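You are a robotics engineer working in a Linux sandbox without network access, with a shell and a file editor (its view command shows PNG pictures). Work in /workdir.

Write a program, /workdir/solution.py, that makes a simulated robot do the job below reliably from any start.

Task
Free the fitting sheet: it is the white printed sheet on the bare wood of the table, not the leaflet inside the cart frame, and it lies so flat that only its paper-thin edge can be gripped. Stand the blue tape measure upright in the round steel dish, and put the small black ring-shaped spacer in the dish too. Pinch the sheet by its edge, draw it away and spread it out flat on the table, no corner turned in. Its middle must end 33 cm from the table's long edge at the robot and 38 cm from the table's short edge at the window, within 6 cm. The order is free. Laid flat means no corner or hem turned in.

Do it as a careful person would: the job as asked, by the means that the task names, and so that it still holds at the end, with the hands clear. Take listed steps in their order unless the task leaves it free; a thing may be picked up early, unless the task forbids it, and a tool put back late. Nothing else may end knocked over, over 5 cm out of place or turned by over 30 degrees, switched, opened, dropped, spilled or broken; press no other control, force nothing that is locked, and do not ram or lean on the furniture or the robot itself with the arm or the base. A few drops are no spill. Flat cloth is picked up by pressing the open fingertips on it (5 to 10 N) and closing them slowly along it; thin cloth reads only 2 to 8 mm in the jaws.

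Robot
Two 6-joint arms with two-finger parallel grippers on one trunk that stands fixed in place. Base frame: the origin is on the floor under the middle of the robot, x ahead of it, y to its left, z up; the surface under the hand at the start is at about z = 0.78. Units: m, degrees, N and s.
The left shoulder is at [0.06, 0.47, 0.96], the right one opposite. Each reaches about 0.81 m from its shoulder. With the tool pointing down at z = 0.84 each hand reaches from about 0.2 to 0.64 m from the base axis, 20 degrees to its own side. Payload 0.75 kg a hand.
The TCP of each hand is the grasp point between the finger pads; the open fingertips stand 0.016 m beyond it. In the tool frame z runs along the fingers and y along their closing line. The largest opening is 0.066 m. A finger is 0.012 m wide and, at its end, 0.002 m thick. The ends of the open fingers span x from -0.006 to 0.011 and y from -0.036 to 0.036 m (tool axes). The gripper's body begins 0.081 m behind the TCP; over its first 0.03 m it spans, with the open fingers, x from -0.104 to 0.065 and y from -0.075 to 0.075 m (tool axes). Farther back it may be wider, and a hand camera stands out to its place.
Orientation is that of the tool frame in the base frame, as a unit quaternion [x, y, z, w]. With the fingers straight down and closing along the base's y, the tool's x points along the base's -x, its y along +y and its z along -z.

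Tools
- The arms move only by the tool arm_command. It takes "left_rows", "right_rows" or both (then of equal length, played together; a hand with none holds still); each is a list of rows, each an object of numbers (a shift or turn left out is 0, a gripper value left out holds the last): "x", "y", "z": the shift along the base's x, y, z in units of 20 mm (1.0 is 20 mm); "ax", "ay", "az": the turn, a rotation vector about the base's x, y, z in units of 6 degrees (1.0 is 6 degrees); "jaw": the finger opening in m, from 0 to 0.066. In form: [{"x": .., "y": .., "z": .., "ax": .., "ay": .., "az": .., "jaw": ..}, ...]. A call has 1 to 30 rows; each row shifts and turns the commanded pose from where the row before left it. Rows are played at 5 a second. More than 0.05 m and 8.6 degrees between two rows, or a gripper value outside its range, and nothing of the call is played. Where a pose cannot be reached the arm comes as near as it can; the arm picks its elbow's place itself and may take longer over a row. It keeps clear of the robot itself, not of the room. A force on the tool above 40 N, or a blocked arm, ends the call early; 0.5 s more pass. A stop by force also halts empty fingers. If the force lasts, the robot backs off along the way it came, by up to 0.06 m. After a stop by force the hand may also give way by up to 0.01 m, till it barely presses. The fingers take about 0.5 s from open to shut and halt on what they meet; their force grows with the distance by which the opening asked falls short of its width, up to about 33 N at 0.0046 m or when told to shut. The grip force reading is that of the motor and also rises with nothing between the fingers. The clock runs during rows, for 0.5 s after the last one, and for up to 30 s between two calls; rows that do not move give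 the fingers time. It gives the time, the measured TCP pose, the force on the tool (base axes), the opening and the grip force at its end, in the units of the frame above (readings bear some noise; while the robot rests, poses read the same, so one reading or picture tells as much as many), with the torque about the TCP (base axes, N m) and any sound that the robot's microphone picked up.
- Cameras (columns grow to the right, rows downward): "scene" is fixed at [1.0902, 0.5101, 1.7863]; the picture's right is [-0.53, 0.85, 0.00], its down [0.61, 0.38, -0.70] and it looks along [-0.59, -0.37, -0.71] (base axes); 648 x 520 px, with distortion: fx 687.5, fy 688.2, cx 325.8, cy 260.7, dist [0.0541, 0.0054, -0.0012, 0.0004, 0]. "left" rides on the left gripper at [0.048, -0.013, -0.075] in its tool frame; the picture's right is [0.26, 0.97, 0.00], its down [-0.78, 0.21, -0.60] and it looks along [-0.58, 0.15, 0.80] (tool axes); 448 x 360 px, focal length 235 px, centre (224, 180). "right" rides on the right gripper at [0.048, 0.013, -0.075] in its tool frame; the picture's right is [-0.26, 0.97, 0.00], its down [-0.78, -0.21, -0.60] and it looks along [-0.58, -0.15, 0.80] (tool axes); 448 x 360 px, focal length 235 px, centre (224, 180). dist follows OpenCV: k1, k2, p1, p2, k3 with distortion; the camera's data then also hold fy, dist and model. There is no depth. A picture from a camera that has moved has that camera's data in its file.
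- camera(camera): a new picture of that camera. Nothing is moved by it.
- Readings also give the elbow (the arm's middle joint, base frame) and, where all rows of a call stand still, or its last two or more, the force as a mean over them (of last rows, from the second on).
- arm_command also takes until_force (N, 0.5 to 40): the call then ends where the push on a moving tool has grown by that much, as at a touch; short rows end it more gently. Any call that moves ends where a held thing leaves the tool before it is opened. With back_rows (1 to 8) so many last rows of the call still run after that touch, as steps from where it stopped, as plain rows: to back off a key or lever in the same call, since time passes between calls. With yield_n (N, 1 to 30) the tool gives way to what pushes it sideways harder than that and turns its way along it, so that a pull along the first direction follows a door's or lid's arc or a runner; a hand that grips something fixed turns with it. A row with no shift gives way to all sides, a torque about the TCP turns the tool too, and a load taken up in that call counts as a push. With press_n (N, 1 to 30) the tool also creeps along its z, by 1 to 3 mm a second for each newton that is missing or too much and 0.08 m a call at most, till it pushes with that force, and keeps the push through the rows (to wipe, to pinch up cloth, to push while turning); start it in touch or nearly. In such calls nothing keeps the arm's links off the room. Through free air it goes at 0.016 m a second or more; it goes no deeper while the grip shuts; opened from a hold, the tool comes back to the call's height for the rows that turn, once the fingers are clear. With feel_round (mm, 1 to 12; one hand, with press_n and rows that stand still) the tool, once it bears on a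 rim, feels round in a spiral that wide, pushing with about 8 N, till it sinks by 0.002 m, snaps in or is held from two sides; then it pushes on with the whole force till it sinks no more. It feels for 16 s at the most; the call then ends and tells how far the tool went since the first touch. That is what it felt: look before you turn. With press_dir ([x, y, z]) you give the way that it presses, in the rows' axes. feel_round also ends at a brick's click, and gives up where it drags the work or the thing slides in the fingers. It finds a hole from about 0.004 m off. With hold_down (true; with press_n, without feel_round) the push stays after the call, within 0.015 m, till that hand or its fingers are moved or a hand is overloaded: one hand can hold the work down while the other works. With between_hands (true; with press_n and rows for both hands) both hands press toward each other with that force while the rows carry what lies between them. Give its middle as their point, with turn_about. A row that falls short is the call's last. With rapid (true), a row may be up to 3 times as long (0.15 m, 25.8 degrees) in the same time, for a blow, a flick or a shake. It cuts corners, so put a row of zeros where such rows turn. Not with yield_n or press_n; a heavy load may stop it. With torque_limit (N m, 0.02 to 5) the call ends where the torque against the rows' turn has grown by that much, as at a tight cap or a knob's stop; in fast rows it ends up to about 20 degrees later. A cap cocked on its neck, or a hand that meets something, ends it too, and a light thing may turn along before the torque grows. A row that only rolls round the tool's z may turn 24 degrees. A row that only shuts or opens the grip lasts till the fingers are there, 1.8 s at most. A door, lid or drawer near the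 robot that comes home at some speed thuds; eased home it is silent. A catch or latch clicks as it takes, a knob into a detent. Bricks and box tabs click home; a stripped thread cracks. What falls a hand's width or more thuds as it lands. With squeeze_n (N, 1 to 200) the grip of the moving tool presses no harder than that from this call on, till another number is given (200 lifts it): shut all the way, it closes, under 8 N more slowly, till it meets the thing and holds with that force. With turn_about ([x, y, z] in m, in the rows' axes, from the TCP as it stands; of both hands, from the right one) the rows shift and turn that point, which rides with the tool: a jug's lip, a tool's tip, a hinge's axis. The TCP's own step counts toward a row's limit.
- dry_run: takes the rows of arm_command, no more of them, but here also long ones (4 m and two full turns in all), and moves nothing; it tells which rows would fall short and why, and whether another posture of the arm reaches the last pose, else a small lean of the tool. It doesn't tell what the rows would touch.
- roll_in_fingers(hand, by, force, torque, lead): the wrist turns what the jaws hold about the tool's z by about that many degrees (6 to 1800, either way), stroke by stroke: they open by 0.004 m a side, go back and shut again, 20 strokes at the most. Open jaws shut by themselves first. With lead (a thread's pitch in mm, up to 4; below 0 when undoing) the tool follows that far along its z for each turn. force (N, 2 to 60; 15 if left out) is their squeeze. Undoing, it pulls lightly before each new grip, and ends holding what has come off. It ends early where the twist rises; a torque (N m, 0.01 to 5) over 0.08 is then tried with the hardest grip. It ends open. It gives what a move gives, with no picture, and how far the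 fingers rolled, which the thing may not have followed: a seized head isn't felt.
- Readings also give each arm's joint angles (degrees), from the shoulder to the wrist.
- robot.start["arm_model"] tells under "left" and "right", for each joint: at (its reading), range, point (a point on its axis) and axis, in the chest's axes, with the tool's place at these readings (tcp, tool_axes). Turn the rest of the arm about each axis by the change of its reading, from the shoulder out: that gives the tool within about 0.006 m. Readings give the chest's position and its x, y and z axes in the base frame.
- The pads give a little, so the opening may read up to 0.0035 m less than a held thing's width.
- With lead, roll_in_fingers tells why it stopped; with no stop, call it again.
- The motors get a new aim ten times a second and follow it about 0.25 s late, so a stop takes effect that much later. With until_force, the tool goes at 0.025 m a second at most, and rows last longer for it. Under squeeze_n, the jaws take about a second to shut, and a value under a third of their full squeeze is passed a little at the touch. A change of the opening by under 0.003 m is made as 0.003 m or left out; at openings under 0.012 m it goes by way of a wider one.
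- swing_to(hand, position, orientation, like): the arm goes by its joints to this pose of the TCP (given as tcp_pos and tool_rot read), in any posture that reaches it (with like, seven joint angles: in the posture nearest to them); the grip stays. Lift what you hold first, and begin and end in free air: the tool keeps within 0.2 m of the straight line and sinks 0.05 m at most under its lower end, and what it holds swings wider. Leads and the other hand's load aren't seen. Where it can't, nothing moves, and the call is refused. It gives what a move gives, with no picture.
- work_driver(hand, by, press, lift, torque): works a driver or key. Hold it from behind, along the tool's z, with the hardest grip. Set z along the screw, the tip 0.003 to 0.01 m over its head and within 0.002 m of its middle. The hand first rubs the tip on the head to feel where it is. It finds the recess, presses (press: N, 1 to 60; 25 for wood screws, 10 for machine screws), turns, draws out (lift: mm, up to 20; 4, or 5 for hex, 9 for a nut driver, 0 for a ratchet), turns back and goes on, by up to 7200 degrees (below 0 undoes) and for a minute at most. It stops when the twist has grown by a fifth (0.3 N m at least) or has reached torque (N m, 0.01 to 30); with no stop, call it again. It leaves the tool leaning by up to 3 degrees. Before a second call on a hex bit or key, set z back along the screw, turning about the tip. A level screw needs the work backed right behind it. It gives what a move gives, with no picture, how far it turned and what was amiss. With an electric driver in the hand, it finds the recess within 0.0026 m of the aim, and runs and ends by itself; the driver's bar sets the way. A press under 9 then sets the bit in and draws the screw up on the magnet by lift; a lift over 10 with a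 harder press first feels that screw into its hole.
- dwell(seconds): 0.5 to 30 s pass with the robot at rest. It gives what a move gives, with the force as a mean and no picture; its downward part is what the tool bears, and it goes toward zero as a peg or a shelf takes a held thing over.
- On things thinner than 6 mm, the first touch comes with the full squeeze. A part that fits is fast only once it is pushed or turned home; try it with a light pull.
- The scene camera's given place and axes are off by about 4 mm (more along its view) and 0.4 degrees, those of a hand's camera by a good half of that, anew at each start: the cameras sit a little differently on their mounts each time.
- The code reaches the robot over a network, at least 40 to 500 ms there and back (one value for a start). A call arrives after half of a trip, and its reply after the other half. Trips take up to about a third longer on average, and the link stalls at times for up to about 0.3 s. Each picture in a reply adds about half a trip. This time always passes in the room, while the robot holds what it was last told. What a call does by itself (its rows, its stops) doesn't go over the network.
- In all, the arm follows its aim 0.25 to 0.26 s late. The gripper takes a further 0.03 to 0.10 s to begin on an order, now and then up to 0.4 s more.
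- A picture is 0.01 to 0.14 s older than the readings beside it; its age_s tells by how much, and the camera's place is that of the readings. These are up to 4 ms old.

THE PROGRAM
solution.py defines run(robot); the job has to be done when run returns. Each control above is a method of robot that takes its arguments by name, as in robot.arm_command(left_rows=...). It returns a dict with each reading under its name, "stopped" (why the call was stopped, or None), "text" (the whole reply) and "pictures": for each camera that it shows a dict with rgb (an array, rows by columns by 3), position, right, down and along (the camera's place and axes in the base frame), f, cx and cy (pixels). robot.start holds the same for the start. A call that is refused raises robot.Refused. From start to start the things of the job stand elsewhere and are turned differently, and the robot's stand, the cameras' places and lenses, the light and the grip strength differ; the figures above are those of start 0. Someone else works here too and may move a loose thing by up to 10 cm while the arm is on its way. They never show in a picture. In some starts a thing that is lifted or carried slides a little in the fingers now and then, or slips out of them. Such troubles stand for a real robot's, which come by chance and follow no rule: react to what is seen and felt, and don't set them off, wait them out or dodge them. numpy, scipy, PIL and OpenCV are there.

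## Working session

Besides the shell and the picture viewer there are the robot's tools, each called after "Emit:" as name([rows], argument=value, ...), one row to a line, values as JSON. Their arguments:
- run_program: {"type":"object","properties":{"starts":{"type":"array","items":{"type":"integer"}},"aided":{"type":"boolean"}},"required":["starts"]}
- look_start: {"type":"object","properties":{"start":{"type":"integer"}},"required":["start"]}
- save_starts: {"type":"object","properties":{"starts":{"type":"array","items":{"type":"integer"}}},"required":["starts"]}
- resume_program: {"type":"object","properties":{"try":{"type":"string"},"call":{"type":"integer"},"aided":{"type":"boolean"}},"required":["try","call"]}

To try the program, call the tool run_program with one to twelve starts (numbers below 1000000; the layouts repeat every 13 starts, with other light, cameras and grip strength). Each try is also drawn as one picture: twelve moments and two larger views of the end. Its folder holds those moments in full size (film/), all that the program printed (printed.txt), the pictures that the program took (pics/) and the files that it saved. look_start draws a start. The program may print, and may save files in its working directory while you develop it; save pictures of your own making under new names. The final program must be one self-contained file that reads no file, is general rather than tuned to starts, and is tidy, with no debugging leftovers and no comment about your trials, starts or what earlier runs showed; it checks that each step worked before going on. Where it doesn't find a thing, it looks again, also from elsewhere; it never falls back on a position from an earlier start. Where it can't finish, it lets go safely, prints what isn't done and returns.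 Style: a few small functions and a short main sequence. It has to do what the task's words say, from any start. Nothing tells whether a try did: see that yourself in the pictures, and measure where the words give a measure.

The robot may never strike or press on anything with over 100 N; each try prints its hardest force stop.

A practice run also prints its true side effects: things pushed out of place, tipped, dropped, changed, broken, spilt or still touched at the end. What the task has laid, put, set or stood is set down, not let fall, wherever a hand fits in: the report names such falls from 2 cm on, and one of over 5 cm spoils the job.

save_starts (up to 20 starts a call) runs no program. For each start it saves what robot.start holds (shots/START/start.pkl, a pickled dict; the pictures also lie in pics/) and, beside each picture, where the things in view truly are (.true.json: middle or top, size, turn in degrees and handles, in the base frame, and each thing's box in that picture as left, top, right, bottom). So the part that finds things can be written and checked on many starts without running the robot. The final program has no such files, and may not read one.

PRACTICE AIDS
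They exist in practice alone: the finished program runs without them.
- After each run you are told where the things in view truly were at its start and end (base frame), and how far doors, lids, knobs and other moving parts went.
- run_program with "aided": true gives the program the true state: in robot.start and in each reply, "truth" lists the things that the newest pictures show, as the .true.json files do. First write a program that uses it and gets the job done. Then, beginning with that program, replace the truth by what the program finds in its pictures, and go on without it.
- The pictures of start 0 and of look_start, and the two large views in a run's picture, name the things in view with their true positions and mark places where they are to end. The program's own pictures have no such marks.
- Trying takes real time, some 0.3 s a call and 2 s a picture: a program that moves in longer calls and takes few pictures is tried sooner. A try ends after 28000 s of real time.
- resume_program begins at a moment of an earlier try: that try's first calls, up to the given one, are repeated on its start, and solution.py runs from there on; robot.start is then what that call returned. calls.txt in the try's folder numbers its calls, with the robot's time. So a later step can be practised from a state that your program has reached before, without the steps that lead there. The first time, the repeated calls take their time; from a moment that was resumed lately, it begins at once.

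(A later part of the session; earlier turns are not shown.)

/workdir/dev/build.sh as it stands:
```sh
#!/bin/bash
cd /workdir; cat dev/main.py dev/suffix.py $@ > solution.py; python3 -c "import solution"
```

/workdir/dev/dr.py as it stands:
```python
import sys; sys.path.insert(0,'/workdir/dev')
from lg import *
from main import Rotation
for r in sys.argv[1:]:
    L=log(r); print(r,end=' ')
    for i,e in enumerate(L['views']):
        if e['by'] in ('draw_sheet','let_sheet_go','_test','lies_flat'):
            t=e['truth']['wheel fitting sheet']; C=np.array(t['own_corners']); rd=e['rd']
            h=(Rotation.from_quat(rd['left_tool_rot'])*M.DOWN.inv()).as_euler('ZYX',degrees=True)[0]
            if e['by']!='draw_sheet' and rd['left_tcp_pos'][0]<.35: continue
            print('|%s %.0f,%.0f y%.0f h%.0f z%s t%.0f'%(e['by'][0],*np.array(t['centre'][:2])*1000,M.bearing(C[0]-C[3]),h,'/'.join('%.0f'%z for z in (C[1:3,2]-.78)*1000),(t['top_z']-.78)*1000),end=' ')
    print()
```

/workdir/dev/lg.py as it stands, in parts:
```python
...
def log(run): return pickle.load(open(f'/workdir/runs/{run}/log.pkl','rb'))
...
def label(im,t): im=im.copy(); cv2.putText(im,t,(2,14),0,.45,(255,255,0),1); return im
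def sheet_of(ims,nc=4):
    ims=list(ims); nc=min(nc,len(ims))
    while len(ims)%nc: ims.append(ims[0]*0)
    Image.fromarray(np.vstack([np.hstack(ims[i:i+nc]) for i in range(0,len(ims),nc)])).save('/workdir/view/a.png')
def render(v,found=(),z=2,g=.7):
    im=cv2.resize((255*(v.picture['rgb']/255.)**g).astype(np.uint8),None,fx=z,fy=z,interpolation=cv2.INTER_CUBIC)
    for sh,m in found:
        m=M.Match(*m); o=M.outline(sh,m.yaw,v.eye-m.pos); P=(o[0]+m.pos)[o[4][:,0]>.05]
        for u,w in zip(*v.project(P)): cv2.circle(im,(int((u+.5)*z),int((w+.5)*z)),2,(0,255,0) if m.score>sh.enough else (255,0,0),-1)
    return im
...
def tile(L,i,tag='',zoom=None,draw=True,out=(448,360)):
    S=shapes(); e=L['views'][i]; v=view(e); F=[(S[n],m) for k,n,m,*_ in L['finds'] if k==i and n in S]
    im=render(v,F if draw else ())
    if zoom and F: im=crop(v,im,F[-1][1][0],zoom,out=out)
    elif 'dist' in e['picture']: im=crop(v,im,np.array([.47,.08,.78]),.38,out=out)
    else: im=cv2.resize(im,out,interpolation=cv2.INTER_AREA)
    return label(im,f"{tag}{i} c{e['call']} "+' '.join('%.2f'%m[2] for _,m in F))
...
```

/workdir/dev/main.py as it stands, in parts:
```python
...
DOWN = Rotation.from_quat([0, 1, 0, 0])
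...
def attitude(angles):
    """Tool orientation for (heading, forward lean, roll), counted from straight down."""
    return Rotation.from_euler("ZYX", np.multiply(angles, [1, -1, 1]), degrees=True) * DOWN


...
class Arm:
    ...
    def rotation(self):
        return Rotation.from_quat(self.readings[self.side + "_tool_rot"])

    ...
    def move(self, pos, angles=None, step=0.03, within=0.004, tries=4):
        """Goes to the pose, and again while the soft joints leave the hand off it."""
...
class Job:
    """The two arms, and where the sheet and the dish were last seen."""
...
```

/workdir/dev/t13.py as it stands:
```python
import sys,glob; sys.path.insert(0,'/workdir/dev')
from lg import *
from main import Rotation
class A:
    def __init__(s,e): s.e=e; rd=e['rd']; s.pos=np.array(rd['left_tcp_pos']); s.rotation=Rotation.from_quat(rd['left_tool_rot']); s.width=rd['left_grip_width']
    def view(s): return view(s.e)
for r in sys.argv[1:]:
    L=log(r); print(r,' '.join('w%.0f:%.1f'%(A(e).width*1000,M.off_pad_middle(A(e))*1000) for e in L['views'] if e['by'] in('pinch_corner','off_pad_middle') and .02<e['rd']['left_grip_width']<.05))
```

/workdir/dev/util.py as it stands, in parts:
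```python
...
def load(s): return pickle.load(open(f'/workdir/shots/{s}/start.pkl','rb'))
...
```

```bash
cd /workdir; python3 dev/t13.py 069_start{104,109,110,113,116} | cut -c1-330; for r in 113 116; do grep -A6 ">pinch_corner" runs/069_start$r/events.txt | head -13 | cut -c1-100; done; python3 - <<'E'
import sys; sys.path.insert(0,'dev')
from lg import *
ims=[]
for r in ('069_start113','069_start116','069_start110','069_start104'):
    L=log(r); I=[i for i,e in enumerate(L['views']) if e['by'] in('pinch_corner','off_pad_middle')][:6]
    for i in I:
        e=L['views'][i]; C=np.array(e['truth']['wheel fitting sheet']['own_corners'])
        ims.append(label(cv2.resize(render(view(e),g=.55)[100:480,300:780],(300,238),interpolation=cv2.INTER_AREA),r[9:]+' %d z%.0f w%.0f'%(i,(C[2,2]-.78)*1000,e['rd']['left_grip_width']*1000)))
sheet_of(ims,6)
E
```

```text
069_start104 w45:13.5 w45:14.5 w45:13.5 w28:15.0 w28:15.5 w28:15.5 w44:15.0 w44:15.0 w44:15.0 w28:15.5 w28:16.0 w28:16.0 w44:0.5 w28:-2.5 w28:-1.5 w45:-2.0 w28:-6.0 w28:-2.5 w28:1.0
069_start109 w45:-3.0 w45:-1.0 w28:0.5
069_start110 w45:11.5 w45:13.0 w45:12.0 w28:16.0 w28:-6.0 w28:-3.5 w45:12.0 w45:12.5 w45:12.0 w28:16.0 w28:12.5 w28:-6.5 w45:12.0 w45:12.0 w45:12.5 w28:12.0 w28:-3.0 w28:16.0 w45:12.0 w45:13.5 w45:11.5 w28:12.0 w28:2.0 w28:8.0 w45:12.0 w45:12.0 w45:13.0 w28:14.5 w28:13.0 w28:-2.0 w45:14.0 w45:12.0 w45:14.0 w28:16.0 w28:-5.5 w28:
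069_start113 w45:15.5 w45:15.5 w45:15.5 w28:5.5 w28:4.0 w28:3.5 w45:18.0 w45:17.0 w45:17.0 w28:18.0 w28:18.5 w28:18.5 w45:17.5 w45:17.5 w45:18.0 w28:18.0 w28:18.5 w28:19.0 w45:17.5 w45:16.5 w45:16.5 w28:18.0 w28:18.5 w28:18.5 w45:17.5 w45:17.5 w45:16.5 w28:18.0 w28:18.0 w28:18.0 w45:17.0 w45:17.5 w45:17.0 w28:18.0 w28:18.0 w28:1
069_start116 w45:-10.0 w45:-9.0 w45:-7.0 w28:-10.0 w28:10.5 w28:9.5 w45:-10.5 w45:-8.5 w45:-7.5 w28:-10.0 w28:8.5 w28:10.5 w45:-10.0 w45:-9.5 w45:-12.0 w28:-9.5 w28:7.5 w28:7.0 w45:-11.0 w45:-9.0 w45:-7.5 w28:-11.0 w28:7.0 w28:-10.5 w45:-11.0 w45:-9.5 w45:-7.5 w28:-11.0 w28:8.5 w28:7.0 w45:-10.5 w45:-8.5 w45:-11.5 w28:-10.5 w28:
163 221 >pinch_corner left
169 231 see 33 SHEET_CORNER [0.229, 0.277] 1 0.92 
174 236 see 34 SHEET_CORNER [0.228, 0.276] 2 0.92 
179 240 see 35 SHEET_CORNER [0.228, 0.276] 2 0.92 
199 263 <pinch_corner False [0.216, 0.265, 0.85] 0.0
204 273 see 42 SHEET [0.358, 0.144] 4 0.89 
204 273 >pinch_corner left
209 283 see 43 SHEET_CORNER [0.228, 0.276] 2 0.92 
214 287 see 44 SHEET_CORNER [0.228, 0.276] 2 0.92 
219 292 see 45 SHEET_CORNER [0.228, 0.276] 2 0.92 
239 315 <pinch_corner False [0.202, 0.275, 0.863] 0.0
244 325 see 52 SHEET [0.359, 0.144] 4 0.89 
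244 325 >pinch_corner left
172 193 >pinch_corner left
177 201 see 36 SHEET_CORNER [0.23, 0.276] 4 0.93 
182 205 see 37 SHEET_CORNER [0.23, 0.276] 3 0.93 
187 208 see 38 SHEET_CORNER [0.23, 0.276] 3 0.93 
207 226 <pinch_corner False [0.238, 0.308, 0.866] 0.0
213 237 see 45 SHEET [0.35, 0.152] 4 0.75 
213 237 >pinch_corner left
219 246 see 46 SHEET_CORNER [0.23, 0.276] 3 0.93 
224 249 see 47 SHEET_CORNER [0.23, 0.276] 4 0.93 
229 253 see 48 SHEET_CORNER [0.23, 0.276] 4 0.93 
249 271 <pinch_corner False [0.237, 0.308, 0.866] 0.0
255 282 see 55 SHEET [0.35, 0.152] 4 0.75 
255 282 >pinch_corner left
```

View /workdir/view/a.png

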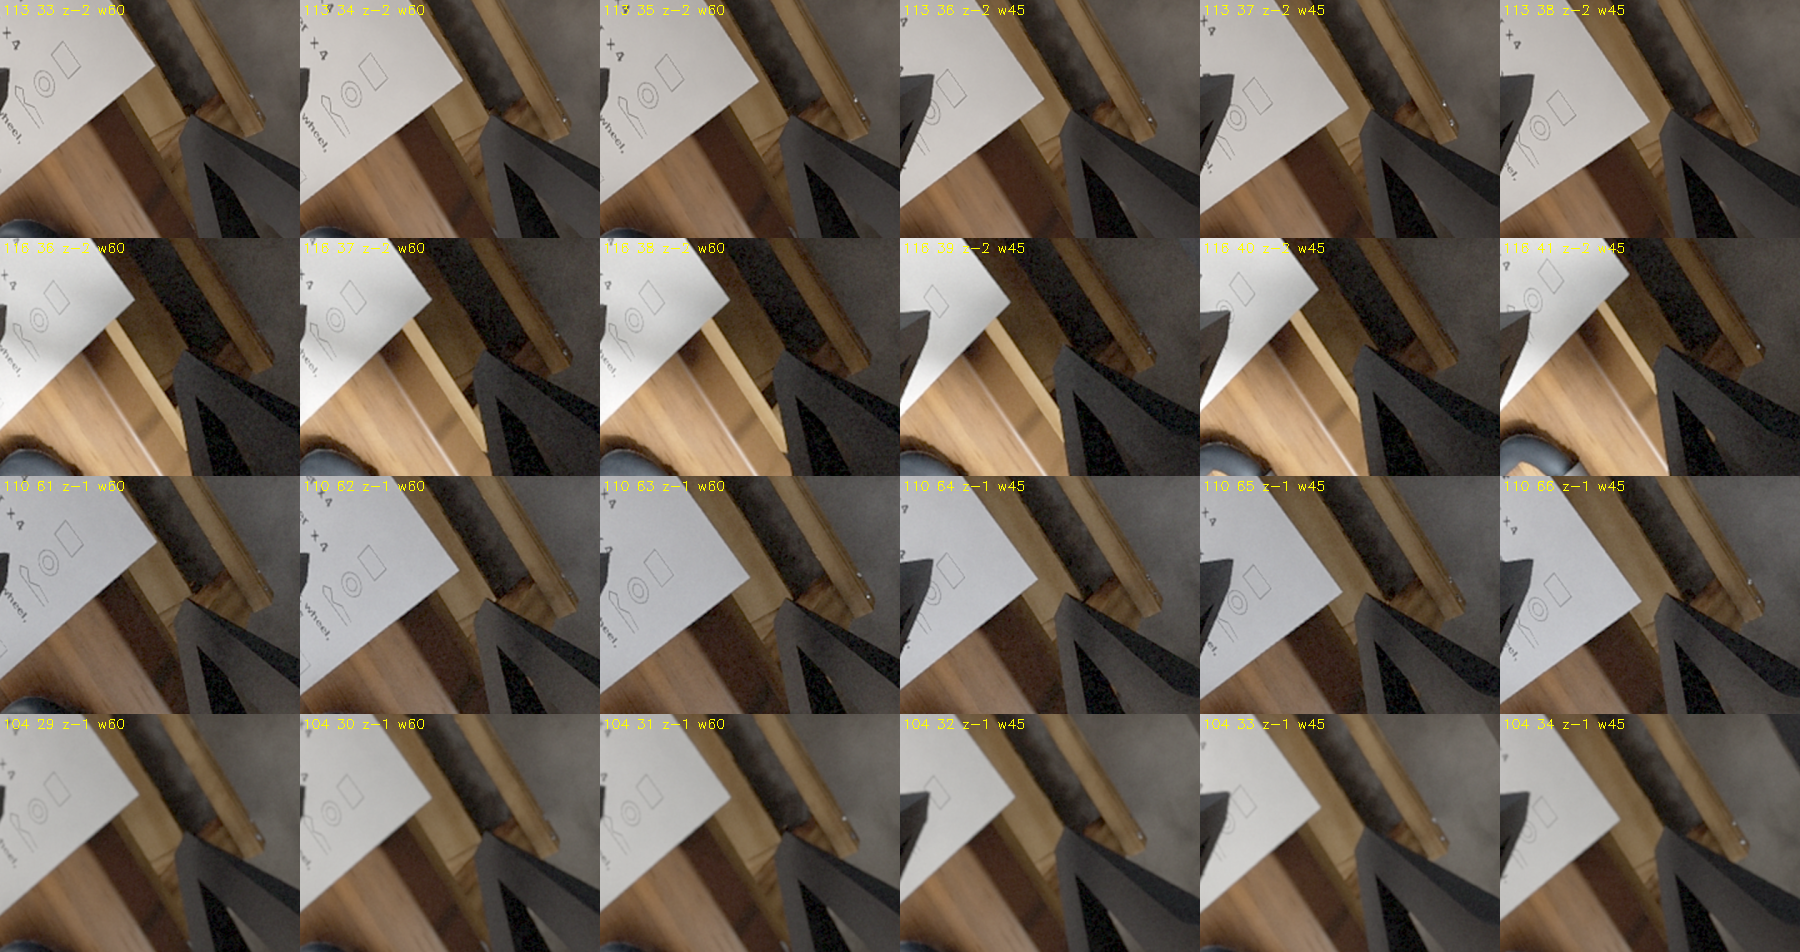

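```bash
cd /workdir && python3 - <<'E'
import sys; sys.path.insert(0,'dev')
from lg import *
from main import Rotation
for r,a,b in (('069_start116',173,191),('069_start109',0,0),('062_start11',0,0)):
    L=log(r); print(r)
    C=[c for c in L['calls'] if 'pinch_corner' in c['by'] and c['k']=='arm_command'][2:16]
    for c in C:
        rd=c['rd']; e=(Rotation.from_quat(rd['left_tool_rot'])*M.DOWN.inv()).as_euler('ZYX',degrees=True)
        R=c['rows']['left_rows']; d=[round(sum(q.get(k,0) for q in R)*20) for k in 'xyz']
        print(c['n'],d,np.round(np.array(rd['left_tcp_pos'])*1000).astype(int),e.round(),rd['left_contact_force'],end=' | ')
    print(c['truth']['wheel fitting sheet']['own_corners'][2])
E
```

```text
069_start116
179 [-1, -16, -11] [234 298 832] [ 32.  -0. -33.] [0.7, 1.5, 2.6] | 180 [-1, -16, -11] [234 298 831] [ 32.  -0. -33.] [0.3, 1.1, 1.5] | 181 [-1, -16, -11] [233 298 831] [ 32.  -0. -33.] [0.2, 2.3, 3.0] | 183 [9, -32, -37] [233 298 831] [ 32.  -0. -33.] [0.5, 2.0, 2.6] | 184 [9, -32, -37] [233 298 831] [ 32.  -0. -33.] [0.3, 2.1, 2.7] | 185 [9, -32, -37] [233 298 831] [ 32.  -0. -33.] [-1.3, 1.5, 2.3] | 186 [9, -32, -36] [233 298 831] [ 32.   0. -33.] [-0.1, 2.1, 2.4] | 188 [16, -42, -36] [233 298 831] [ 32.   0. -33.] [-1.0, 2.1, 2.1] | 189 [16, -42, -36] [232 298 830] [ 32.   0. -33.] [-1.0, 2.4, 2.5] | 190 [16, -42, -36] [232 298 831] [ 32.   0. -33.] [-0.9, 1.8, 2.2] | 191 [16, -42, -36] [232 298 831] [ 32.   0. -33.] [-1.2, 2.1, 2.2] | 192 [0, 0, 10] [227 302 833] [ 31.   0. -31.] [0.4, -1.5, -4.5] | 194 [5, 3, 0] [232 305 834] [ 32.   1. -31.] [-5.5, 1.3, -0.7] | 196 [5, 3, 0] [238 307 837] [ 32.   0. -32.] [-9.5, 3.0, -0.3] | [0.24, 0.278, 0.778]
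069_start109
145 [2, -3, 2] [240 279 819] [ 30.   0. -32.] [-7.4, 3.7, 0.6] | 146 [2, -1, 2] [240 278 820] [ 30.   0. -32.] [-2.2, 1.8, -2.8] | 148 [11, -17, -25] [252 264 797] [ 31.  -1. -32.] [-5.4, 4.4, 4.3] | 149 [-1, -2, -3] [251 261 794] [ 30.   0. -32.] [-8.7, 3.7, 5.9] | 151 [11, -9, 0] [263 251 795] [ 30.   0. -32.] [-9.1, 3.6, 3.0] | 152 [-1, 1, -1] [263 253 794] [ 31.   0. -32.] [-2.6, 5.2, 1.8] | 153 [0, 0, 10] [260 254 798] [ 31.   0. -31.] [5.5, 0.1, -7.5] | 155 [3, 2, 0] [262 256 798] [ 31.   0. -31.] [1.9, -1.4, -6.3] | 157 [0, 0, 18] [262 256 815] [ 31.   0. -30.] [1.1, 1.6, -4.7] | 159 [0, 0, 12] [261 256 827] [ 30.   1. -30.] [0.2, -2.0, -4.0] | 160 [0, 0, 4] [263 256 832] [ 31.   0. -31.] [3.7, -0.7, -4.1] | [0.258, 0.258, 0.833]
062_start11
155 [-2, -1, -1] [252 261 821] [ 31.  -0. -32.] [-7.9, 3.1, 2.3] | 156 [-1, 2, -1] [254 260 822] [ 31.  -0. -33.] [-1.8, -3.3, 4.4] | 157 [-3, 2, -2] [251 262 820] [ 32.   0. -32.] [0.3, -5.5, 1.7] | 159 [10, -14, -26] [259 253 794] [ 32.   0. -31.] [-8.1, 6.8, 6.9] | 160 [2, -5, 0] [262 248 793] [ 31.  -0. -32.] [-7.5, 7.0, 8.5] | 161 [-1, 0, 1] [264 246 795] [ 32.  -0. -33.] [1.3, -1.4, 5.4] | 162 [-3, 3, -1] [260 245 794] [ 31.   0. -32.] [3.5, -4.2, -2.5] | 164 [14, -1, 0] [268 246 794] [ 31.   0. -32.] [-9.4, 6.4, 5.1] | 165 [6, -3, 0] [275 244 793] [ 31.  -0. -32.] [-8.2, 6.4, 6.1] | 166 [-1, -1, 1] [276 245 793] [ 32.  -0. -32.] [-5.6, 3.7, 5.9] | 167 [-2, -1, 1] [276 242 794] [ 32.  -0. -32.] [0.7, 0.2, 3.8] | 169 [0, 0, 10] [273 242 798] [ 31.   1. -32.] [7.4, -4.0, -11.0] | 171 [0, 0, 18] [272 245 814] [ 32.   0. -31.] [3.5, 1.6, -6.1] | 173 [0, 0, 12] [270 245 826] [ 31.   1. -31.] [2.3, -1.1, -4.9] | [0.249, 0.25, 0.821]
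```

```bash
cd /workdir && cat > dev/sx.py <<'E'

def _test(robot):
    job=Job(robot); arm=job.left; arm.readings.update(robot.dwell(seconds=.5))
    arm.move(arm.pos+[.03,0,.05],within=.01)
    def rows(pos,angles):
        t=(attitude(angles)*arm.rotation.inv()).as_rotvec(degrees=True)
        return [dict(ax=t[0]/6,ay=t[1]/6,az=t[2]/6),dict(zip('xy',(pos-arm.pos)[:2]/.02)),dict(z=(pos-arm.pos)[2]/.02)]
    out=[]; first=True
    for head,lean,roll in ((32,0,-32),(24,0,-32),(16,0,-32),(32,-10,-32),(32,-20,-32),(32,0,-24),(24,-10,-32),(32,10,-32)):
        line=''
        for x in np.arange(.20,.271,.01):
            r=robot.dry_run(left_rows=[{k:float(v) for k,v in q.items()} for q in rows(np.array([x,.256,.794]),(head,lean,roll))])
            if first: print(r['text'][:700],list(r)); first=False
            out.append((head,lean,roll,x,r['text']))
    _pk.dump(out,open('dry.pkl','wb'))
E
dev/build.sh dev/sx.py
```

```text
(no output)
```

Emit:
resume_program(try="069_start116", call=177, aided=true)

```text
start 116: the program ran to its end; ended at 210 s after 67 calls; force stops 0; side effects: none; picture: runs/070_start116/film.png
truly, at the start (base frame, m): tape measure middle [0.423, 0.082, 0.814], turned -57.0 degrees; parts dish top [0.38, -0.14, 0.802], turned 90.0 degrees; wheel spacer middle [0.459, 0.16, 0.791], turned 158.0 degrees; wheel fitting sheet middle [0.415, 0.135, 0.78], its own corners [[0.533, 0.001, 0.78], [0.513, 0.284, 0.78], [0.297, 0.269, 0.78], [0.317, -0.014, 0.78]], 100% lying open; assembly table right end top [0.61, 0.14, 0.78], turned 90.0 degrees; steel parts dish middle [0.38, -0.14, 0.809], turned 90.0 degrees; lock nut middle [0.512, -0.218, 0.849], turned 90.0 degrees
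truly, at the end (base frame, m): tape measure middle [0.385, -0.126, 0.836], turned -86.0 degrees; parts dish top [0.38, -0.14, 0.802], turned 90.0 degrees; wheel spacer middle [0.343, -0.145, 0.813], turned 88.0 degrees; wheel fitting sheet middle [0.356, 0.142, 0.78], its own corners [[0.472, 0.007, 0.78], [0.455, 0.291, 0.78], [0.24, 0.278, 0.778], [0.257, -0.006, 0.779]], 100% lying open; assembly table right end top [0.61, 0.14, 0.78], turned 90.0 degrees; steel parts dish middle [0.38, -0.14, 0.809], turned 90.0 degrees; tow handle middle [0.763, 0.4, 0.793], turned 90.0 degrees; lock nut middle [0.512, -0.218, 0.849], turned 90.0 degrees
left hand would fall short: row 3 (row 3: the arm can't take that pose from this posture; short by 0.051 m and 0.0 degrees; no clear posture reaches the last pose from here) ['stopped', 'text', 'left hand would fall short', 'truth', 'pictures']
 stops 0
```

```bash
cd /workdir && python3 - <<'E'
import pickle,re,itertools
O=pickle.load(open('runs/070_start116/dry.pkl','rb'))
for k,g in itertools.groupby(O,key=lambda o:o[:3]):
    print(k,' '.join('%.2f:%s'%(o[3],(re.findall(r'short by ([\d.]+)',o[4]) or ['ok'])[-1]) for o in g))
print(O[-1][4][:200])
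E
```

```text
(32, 0, -32) 0.20:0.051 0.21:0.051 0.22:0.051 0.23:0.05 0.24:0.006 0.25:ok 0.26:ok 0.27:ok
(24, 0, -32) 0.20:0.048 0.21:0.036 0.22:0.029 0.23:ok 0.24:ok 0.25:ok 0.26:ok 0.27:ok
(16, 0, -32) 0.20:0.041 0.21:0.03 0.22:ok 0.23:ok 0.24:ok 0.25:ok 0.26:ok 0.27:ok
(32, -10, -32) 0.20:0.051 0.21:0.041 0.22:0.03 0.23:0.019 0.24:ok 0.25:ok 0.26:ok 0.27:ok
(32, -20, -32) 0.20:0.051 0.21:0.038 0.22:0.026 0.23:0.01 0.24:ok 0.25:ok 0.26:ok 0.27:ok
(32, 0, -24) 0.20:0.047 0.21:0.036 0.22:0.025 0.23:0.015 0.24:0.007 0.25:ok 0.26:ok 0.27:ok
(24, -10, -32) 0.20:0.048 0.21:0.034 0.22:0.023 0.23:ok 0.24:ok 0.25:ok 0.26:ok 0.27:ok
(32, 10, -32) 0.20:0.051 0.21:0.049 0.22:0.049 0.23:0.049 0.24:0.049 0.25:0.049 0.26:0.061 0.27:0.061
left hand would fall short: row 3 (row 3: the arm can't take that pose from this posture; short by 0.061 m and 0.0 degrees; another posture of the arm reaches the last pose)
```

```bash
cd /workdir && f(){ grep -v "DISH\|^[0-9]* [0-9]* >" runs/069_start$1/events.txt | sed 's/stopped in row/r/; s/the force on the tool passed its limit at 40 N.*now the mea/40N/; s/tape measure/tape/' | cut -c1-110; }; echo 110; f 110 | sed -n 4,24p | tr '\n' '|'; echo; echo 111; f 111 | sed -n 4,44p| tr '\n' '|'; echo; echo 114; f 114 | sed -n '22,$p'| tr '\n' '|'
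```

```text
110
8 14 <find_table_corner [0.288, 0.521, 0.78]|10 18 see 3 tape [0.373, 0.173] -142 0.81 |11 18 see 4 spacer [0.382, 0.079] 0 0.9 |13 18 see 6 SHEET [0.42, 0.135] 4 0.9 |14 18 see 7 tape [0.373, 0.173] -142 0.81 |15 18 see 8 spacer [0.382, 0.079] 0 0.9 |20 33 see 9 spacer [0.373, 0.062] 0 0.66 |27 42 see 10 spacer [0.372, 0.06] 0 0.6 NO|27 42 <hover None [0.353, 0.027, 0.846] 0.066|27 42 see 8 spacer [0.382, 0.079] 0 0.9 |33 49 see 11 spacer [0.372, 0.061] 0 0.66 |40 58 see 12 spacer [0.372, 0.06] 0 0.6 NO|40 58 <hover None [0.352, 0.028, 0.846] 0.066|46 67 see 13 spacer [0.386, 0.089] 0 0.89 |52 77 see 14 spacer [0.373, 0.062] 0 0.67 |59 86 see 15 spacer [0.372, 0.06] 0 0.59 NO|59 86 <hover None [0.353, 0.026, 0.846] 0.066|59 86 see 13 spacer [0.386, 0.089] 0 0.89 |67 96 see 16 spacer [0.373, 0.062] 0 0.7 |74 105 see 17 spacer [0.372, 0.06] 0 0.6 NO|74 105 <hover None [0.354, 0.028, 0.848] 0.066|
111
8 11 <find_table_corner [0.283, 0.522, 0.78]|10 14 see 3 tape [0.457, 0.156] 39 0.84 |11 14 see 4 spacer [0.475, 0.058] 0 0.88 |13 14 see 6 SHEET [0.415, 0.137] 4 0.79 |14 14 see 7 tape [0.457, 0.156] 39 0.84 |15 14 see 8 spacer [0.475, 0.058] 0 0.88 |22 27 see 9 spacer [0.473, 0.051] 0 0.86 |22 27 <hover True [0.452, 0.081, 0.85] 0.066|27 32 <grasp True [0.472, 0.051, 0.803] 0.0214|37 44 <set_down None [0.342, 0.029, 0.803] 0.0214|37 44 <pass_on None [0.342, 0.029, 0.803] 0.0214|44 51 see 11 SHEET [0.415, 0.139] 2 0.79 |45 51 see 12 tape [0.457, 0.157] 38 0.84 |46 51 see 13 spacer [0.34, 0.045] 0 0.89 |51 59 see 14 spacer [0.34, 0.026] 0 0.79 |58 66 see 15 spacer [0.339, 0.025] 0 0.71 |58 66 <hover True [0.325, -0.002, 0.85] 0.066|62 70 <grasp False [0.338, 0.026, 0.805] 0.0|69 78 see 17 SHEET [0.415, 0.139] 2 0.79 |70 78 see 18 tape [0.457, 0.157] 38 0.84 |71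 78 see 19 spacer [0.35, 0.052] 0 0.89 |76 86 see 20 spacer [0.349, 0.034] 0 0.78 |82 91 see 21 spacer [0.348, 0.032] 0 0.71 |82 91 <hover True [0.333, 0.006, 0.85] 0.066|86 96 <grasp False [0.348, 0.032, 0.805] 0.0|93 103 see 23 SHEET [0.415, 0.139] 2 0.79 |94 103 see 24 tape [0.456, 0.157] 38 0.84 |95 103 see 25 spacer [0.367, 0.066] 0 0.89 |100 112 see 26 spacer [0.366, 0.048] 0 0.77 |107 118 see 27 spacer [0.365, 0.046] 0 0.72 |107 118 <hover True [0.351, 0.02, 0.85] 0.066|111 122 <grasp False [0.365, 0.047, 0.805] 0.0|118 130 see 29 SHEET [0.415, 0.139] 2 0.79 |119 130 see 30 tape [0.455, 0.157] 36 0.81 |120 130 see 31 spacer [0.364, 0.307] 0 0.65 NO|120 130 see 31 spacer [0.5, 0.387] 0 0.71 |125 139 see 32 spacer [0.461, 0.389] 0 0.39 NO|125 139 <hover None [0.47, 0.394, 0.852] 0.066|131 145 see 33 spacer [0.422, 0.161] 0 0.82 |135 148 see 34 spacer [0.413, 0.165] 0 0.66 |135 148 <hover True [0.398, 0.181, 0.851] 0.066|
114
64 88 <grasp True [0.309, 0.075, 0.805] 0.0214|78 106 <set_down None [0.344, -0.082, 0.831] 0.0213|78 106 <put_in_dish True|86 117 see 19 spacer@dish [0.35, -0.084] 0 0.9 |86 117 <seen_in_dish True|86 117 <stow True|89 120 see 21 SHEET [0.389, 0.111] -1 0.39 NO|90 120 see 22 tape [0.321, 0.263] 89 0.58 |94 129 see 23 tape [0.335, 0.26] 98 0.51 |98 133 see 24 tape [0.332, 0.262] 96 0.52 |98 133 <hover True [0.329, 0.306, 0.895] 0.0659|101 138 STOP r 4 (left hand): the force on the tool passed its limit at 41 N (the readings are from after the |102 140 STOP r 5 (left hand): the force on the tool passed its limit at 43 N (the readings are from after the |103 141 <grasp False [0.342, 0.264, 0.872] 0.0|108 146 see 26 SHEET [0.389, 0.069] -4 0.38 NO|109 146 see 27 tape [0.324, 0.242] 83 0.61 |114 156 see 28 tape [0.325, 0.242] 70 0.53 |119 162 see 29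 tape [0.318, 0.242] 56 0.56 |124 168 see 30 tape [0.322, 0.239] 68 0.47 NO|124 168 <hover None [0.344, 0.279, 0.895] 0.0658|124 168 see 27 tape [0.324, 0.242] 83 0.61 |130 179 see 31 tape [0.325, 0.242] 69 0.53 |135 185 see 32 tape [0.327, 0.238] 76 0.52 |135 185 <hover True [0.341, 0.285, 0.894] 0.0658|139 192 <grasp True [0.327, 0.239, 0.824] 0.032|148 204 <set_down None [0.324, 0.067, 0.847] 0.0317|148 204 <pass_on None [0.324, 0.067, 0.847] 0.0317|155 213 see 34 SHEET [0.466, 0.06] 1 0.35 NO|156 213 see 35 tape [0.344, 0.059] -85 0.72 |163 224 see 36 tape [0.325, 0.063] 85 0.61 |169 231 see 37 tape [0.329, 0.085] 64 0.63 |175 238 see 38 tape [0.329, 0.081] 55 0.67 |175 238 <hover True [0.309, 0.044, 0.894] 0.0659|180 246 <grasp True [0.328, 0.081, 0.825] 0.0317|195 268 <set_down None [0.392, -0.094, 0.854] 0.0317|195 268 <put_in_dish True|205 282 see 41 tape@dish [0.394, -0.098] 88 0.91 |205 282 <seen_in_dish True|205 282 <stow True|207 284 see 42 spacer@dish [0.35, -0.084] 0 0.89 |207 284 <seen_in_dish True|209 286 see 43 tape@dish [0.394, -0.098] 88 0.91 |209 286 <seen_in_dish True|211 289 see 44 SHEET [0.425, 0.025] -92 0.42 NO|214 293 see 45 SHEET [0.412, 0.183] 14 0.73 |225 314 <slide_sheet None [0.271, 0.182, 0.84] 0.0|228 318 see 46 SHEET [0.632, 0.289] 15 0.36 NO|231 321 see 47 SHEET [0.323, 0.18] 36 0.45 NO|233 324 see 48 SHEET [0.305, 0.153] -52 0.53 |241 342 STOP r 3 (left hand): 40N [0.2695, 0.1467, 0.7845] [-3.6, 3.8, 1.6] [-0.06, 0.02, 0.05]|243 345 STOP r 3 (left hand): 40N [0.2696, 0.1458, 0.7837] [-2.1, 3.7, 1.1] [-0.11, 0.01, 0.09]|245 347 <slide_sheet None [0.27, 0.145, 0.84] 0.0|248 350 see 49 SHEET [0.424, 0.025] -92 0.39 NO|252 355 see 50 SHEET [0.388, 0.241] -91 0.49 NO|255 359 see 51 SHEET [0.357, 0.195] 5 0.43 NO|258 363 see 52 SHEET [0.34,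 0.344] 3 0.45 NO|261 368 see 53 SHEET [0.42, -0.02] 87 0.49 NO|
```

```bash
cd /workdir && python3 - <<'E'
import sys; sys.path.insert(0,'dev')
from lg import *
ims=[]
for r,sel,z in (('069_start110',[9,10],.05),('069_start111',[14,15],.05),('069_start114',[0,21,22,24,44,45,47,48],None)):
    L=log(r)
    for i in sel: ims.append(tile(L,i,r[9:]+' ',zoom=z,out=(400,320)))
sheet_of(ims,4)
L=log('069_start111')
for c in L['calls']:
    if 58<=c['n']<=63: print(c['n'],c['rd']['right_tcp_pos'],c['rd']['right_grip_width'],c['truth']['wheel spacer']['centre'])
L=log('069_start114'); last=None
for c in L['calls']:
    t=c['truth']['wheel fitting sheet']; q=c['truth']['tape measure']; cur=np.r_[t['centre'][:2],q['centre'][:2]]
    if last is None or np.abs(cur-last).max()>.012: print(c['n'],[b for b in c['by'] if b not in('play','glide','move')][:1],t['centre'],q['centre'],q['yaw'],end='|'); last=cur
E
```

```text
58 [0.3246, -0.0019, 0.8501] 0.066 [0.339, 0.043, 0.791]
59 [0.3317, 0.0115, 0.8381] 0.066 [0.339, 0.043, 0.791]
60 [0.3356, 0.0192, 0.8153] 0.066 [0.339, 0.043, 0.791]
61 [0.3377, 0.0248, 0.8044] 0.066 [0.339, 0.043, 0.791]
62 [0.3381, 0.026, 0.8051] 0.0 [0.349, 0.051, 0.791]
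63 [0.3382, 0.0261, 0.8051] 0.0459 [0.349, 0.051, 0.791]
1 ['park'] [0.415, 0.185, 0.78] [0.307, 0.281, 0.814] 45.0|101 ['grasp'] [0.426, 0.181, 0.78] [0.313, 0.267, 0.814] 46.0|102 ['grasp'] [0.438, 0.187, 0.78] [0.318, 0.259, 0.814] 47.0|142 ['carry'] [0.441, 0.19, 0.78] [0.332, 0.195, 0.844] 69.0|144 ['carry'] [0.441, 0.19, 0.78] [0.328, 0.138, 0.83] 65.0|145 ['carry'] [0.441, 0.19, 0.78] [0.327, 0.079, 0.831] 62.0|183 ['carry'] [0.44, 0.189, 0.78] [0.347, 0.026, 0.902] 66.0|185 ['carry'] [0.44, 0.189, 0.78] [0.358, -0.027, 0.896] 75.0|186 ['carry'] [0.44, 0.189, 0.78] [0.371, -0.08, 0.899] 84.0|187 ['carry'] [0.44, 0.189, 0.78] [0.382, -0.133, 0.89] 92.0|190 ['set_down'] [0.44, 0.189, 0.78] [0.394, -0.105, 0.904] 92.0|220 ['slide_sheet'] [0.358, 0.184, 0.78] [0.395, -0.099, 0.836] 92.0|221 ['slide_sheet'] [0.335, 0.216, 0.778] [0.395, -0.099, 0.836] 92.0|223 ['slide_sheet'] [0.319, 0.208, 0.788] [0.395, -0.099, 0.836] 92.0|224 ['slide_sheet'] [0.334, 0.216, 0.778] [0.395, -0.099, 0.836] 92.0|239 ['press'] [0.317, 0.211, 0.802] [0.395, -0.099, 0.836] 92.0|240 ['slide_sheet'] [0.303, 0.22, 0.788] [0.395, -0.099, 0.836] 92.0|244 ['slide_sheet'] [0.026, 0.247, 0.223] [0.395, -0.099, 0.836] 92.0|245 ['slide_sheet'] [0.035, 0.421, 0.0] [0.395, -0.099, 0.836] 92.0|
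```

View /workdir/view/a.png

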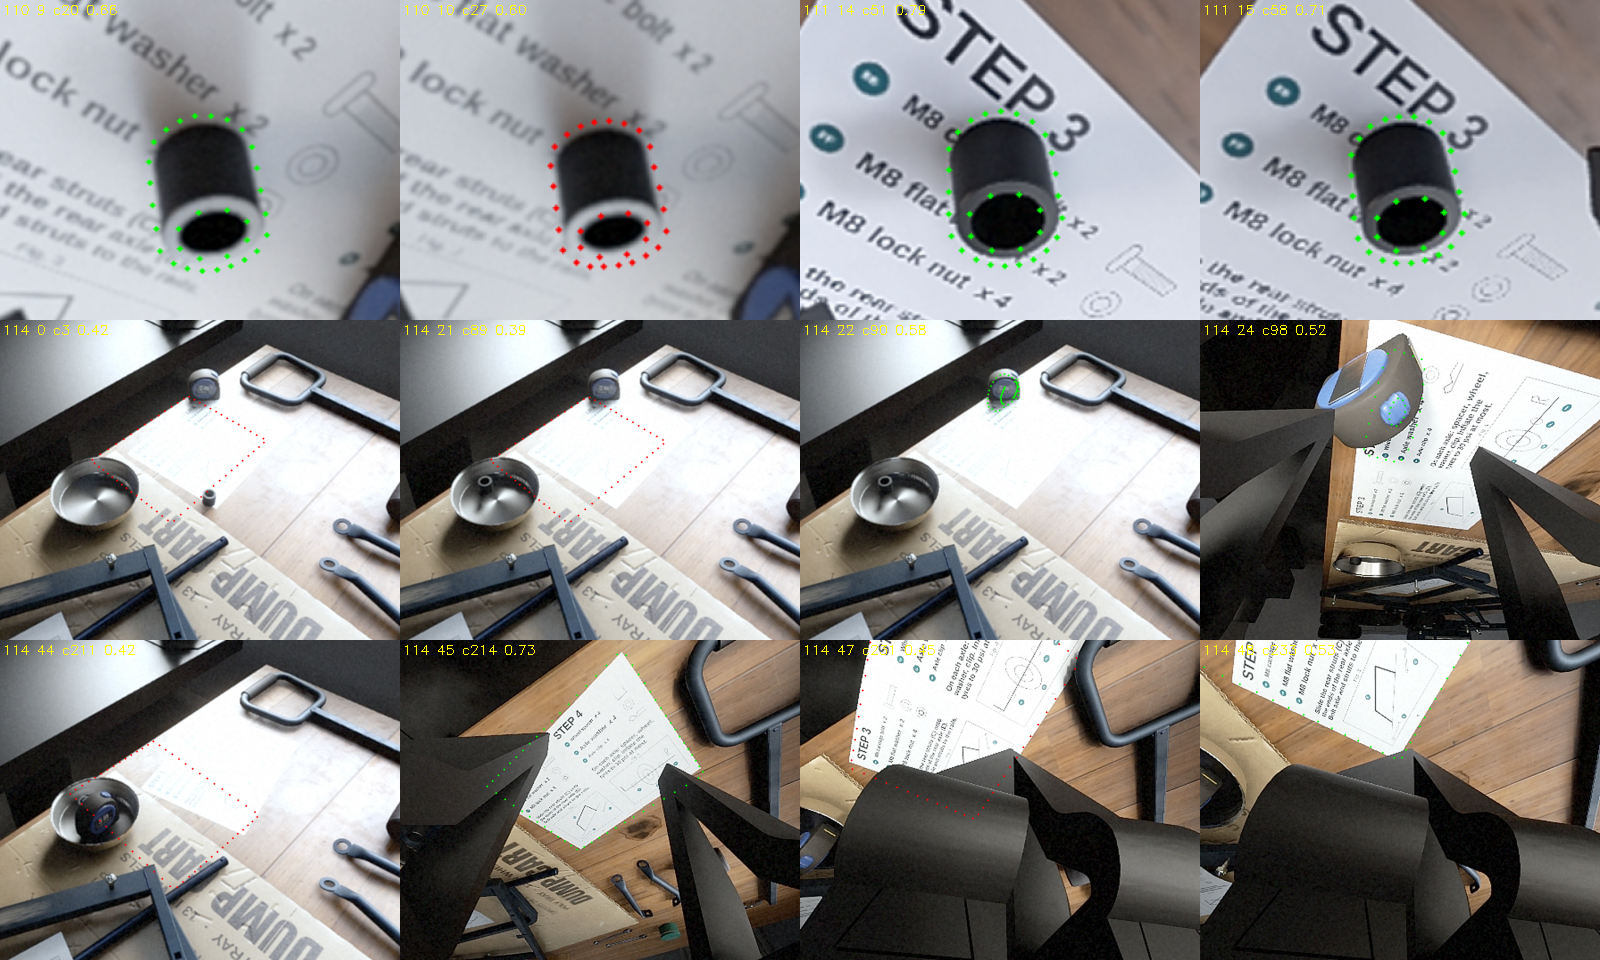

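```bash
cd /workdir && python3 - <<'E'
import sys; sys.path.insert(0,'dev')
from lg import *
L=log('069_start111'); last=None
for c in L['calls']:
    q=c['truth']['tape measure']; cur=np.r_[q['centre'],q['tilt']/500]
    if last is None or np.abs(cur-last).max()>.008:
        side='left' if 'left_rows' in c['rows'] else 'right'
        print(c['n'],side[0],[b for b in c['by'] if b not in('play','glide','move')][:1][0],q['centre'],q['yaw'],'t',q['tilt'],'tcp z %.3f w%.3f'%(c['rd'][side+'_tcp_pos'][2],c['rd'][side+'_grip_width']),end='|'); last=cur
print(q)
import glob
print('touch z', [ (r[5:].replace('_start','/'),round((c['rd']['left_tcp_pos'][2]-.796)*1000)) for r in sorted(glob.glob('runs/06[29]*')) for c in [c for c in log(r[5:])['calls'] if c['by'][1]=='press' and c['by'][2]=='slide_sheet'][:1]])
E
grep STOP runs/069_start111/events.txt | cut -c1-90; python3 dev/dr.py 069_start104; tail -7 runs/069_start109/events.txt
```

```text
1 r park [0.456, 0.156, 0.814] 43.0 t 1 tcp z 1.053 w0.066|248 l carry [0.453, 0.157, 0.827] 33.0 t 3 tcp z 0.839 w0.032|249 l carry [0.46, 0.152, 0.814] 35.0 t 1 tcp z 0.871 w0.000|272 l carry [0.457, 0.152, 0.824] 33.0 t 4 tcp z 0.834 w0.032|273 l carry [0.464, 0.145, 0.854] 33.0 t 1 tcp z 0.864 w0.032|274 l carry [0.44, 0.12, 0.859] -3.0 t 3 tcp z 0.869 w0.032|276 l carry [0.406, 0.09, 0.852] -41.0 t 4 tcp z 0.862 w0.032|277 l carry [0.379, 0.061, 0.874] -77.0 t 6 tcp z 0.881 w0.032|278 l carry [0.379, 0.062, 0.861] -78.0 t 5 tcp z 0.868 w0.032|279 l carry [0.35, 0.035, 0.859] -114.0 t 6 tcp z 0.863 w0.032|281 l press [0.352, 0.031, 0.829] -115.0 t 5 tcp z 0.833 w0.032|282 l press [0.352, 0.029, 0.817] -115.0 t 5 tcp z 0.821 w0.032|307 r jaw [0.354, 0.032, 0.814] -108.0 t 0 tcp z 0.826 w0.032|308 r carry [0.299, 0.024, 0.796] -99.0 t 90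 tcp z 0.884 w0.000|{'name': 'tape measure', 'centre': [0.299, 0.024, 0.796], 'size': [0.072, 0.032, 0.067], 'yaw': -99.0, 'tilt': 90, 'foot_top_z': [0.78, 0.812]}
touch z [('062/11', 2), ('062/4', 2), ('069/104', 2), ('069/109', 0), ('069/110', 0), ('069/113', 1), ('069/114', 2), ('069/116', 0)]
249 276 STOP stopped in row 2 (left hand): the held thing left the tool; the commanded pos
308 351 STOP stopped in row 4 (right hand): the held thing left the tool; the commanded po
069_start104 |d 364,137 y4 h31 z1/49 t49 |d 362,137 y-7 h31 z7/45 t45 |d 402,137 y-13 h38 z9/44 t44 |d 449,138 y-15 h47 z6/40 t40 |d 494,140 y-20 h55 z5/36 t36 |d 367,141 y2 h30 z4/48 t48 |d 377,144 y-5 h31 z14/45 t45 |d 418,143 y-8 h38 z25/47 t47 |d 491,164 y2 h47 z27/45 t45 |d 543,165 y6 h48 z30/44 t44 
179 238 see 40 SHEET [0.585, 0.141] 6 0.56 
179 238 >lies_flat
180 238 see 41 SHEET_CORNER [0.461, 0.27] 9 0.23 NO
180 238 see 41 SHEET_CORNER [0.49, -0.011] 96 0.81 
180 238 see 41 SHEET_CORNER [0.706, 0.011] 186 0.73 
180 238 see 41 SHEET_CORNER [0.678, 0.294] 276 0.33 NO
180 238 <lies_flat False
```

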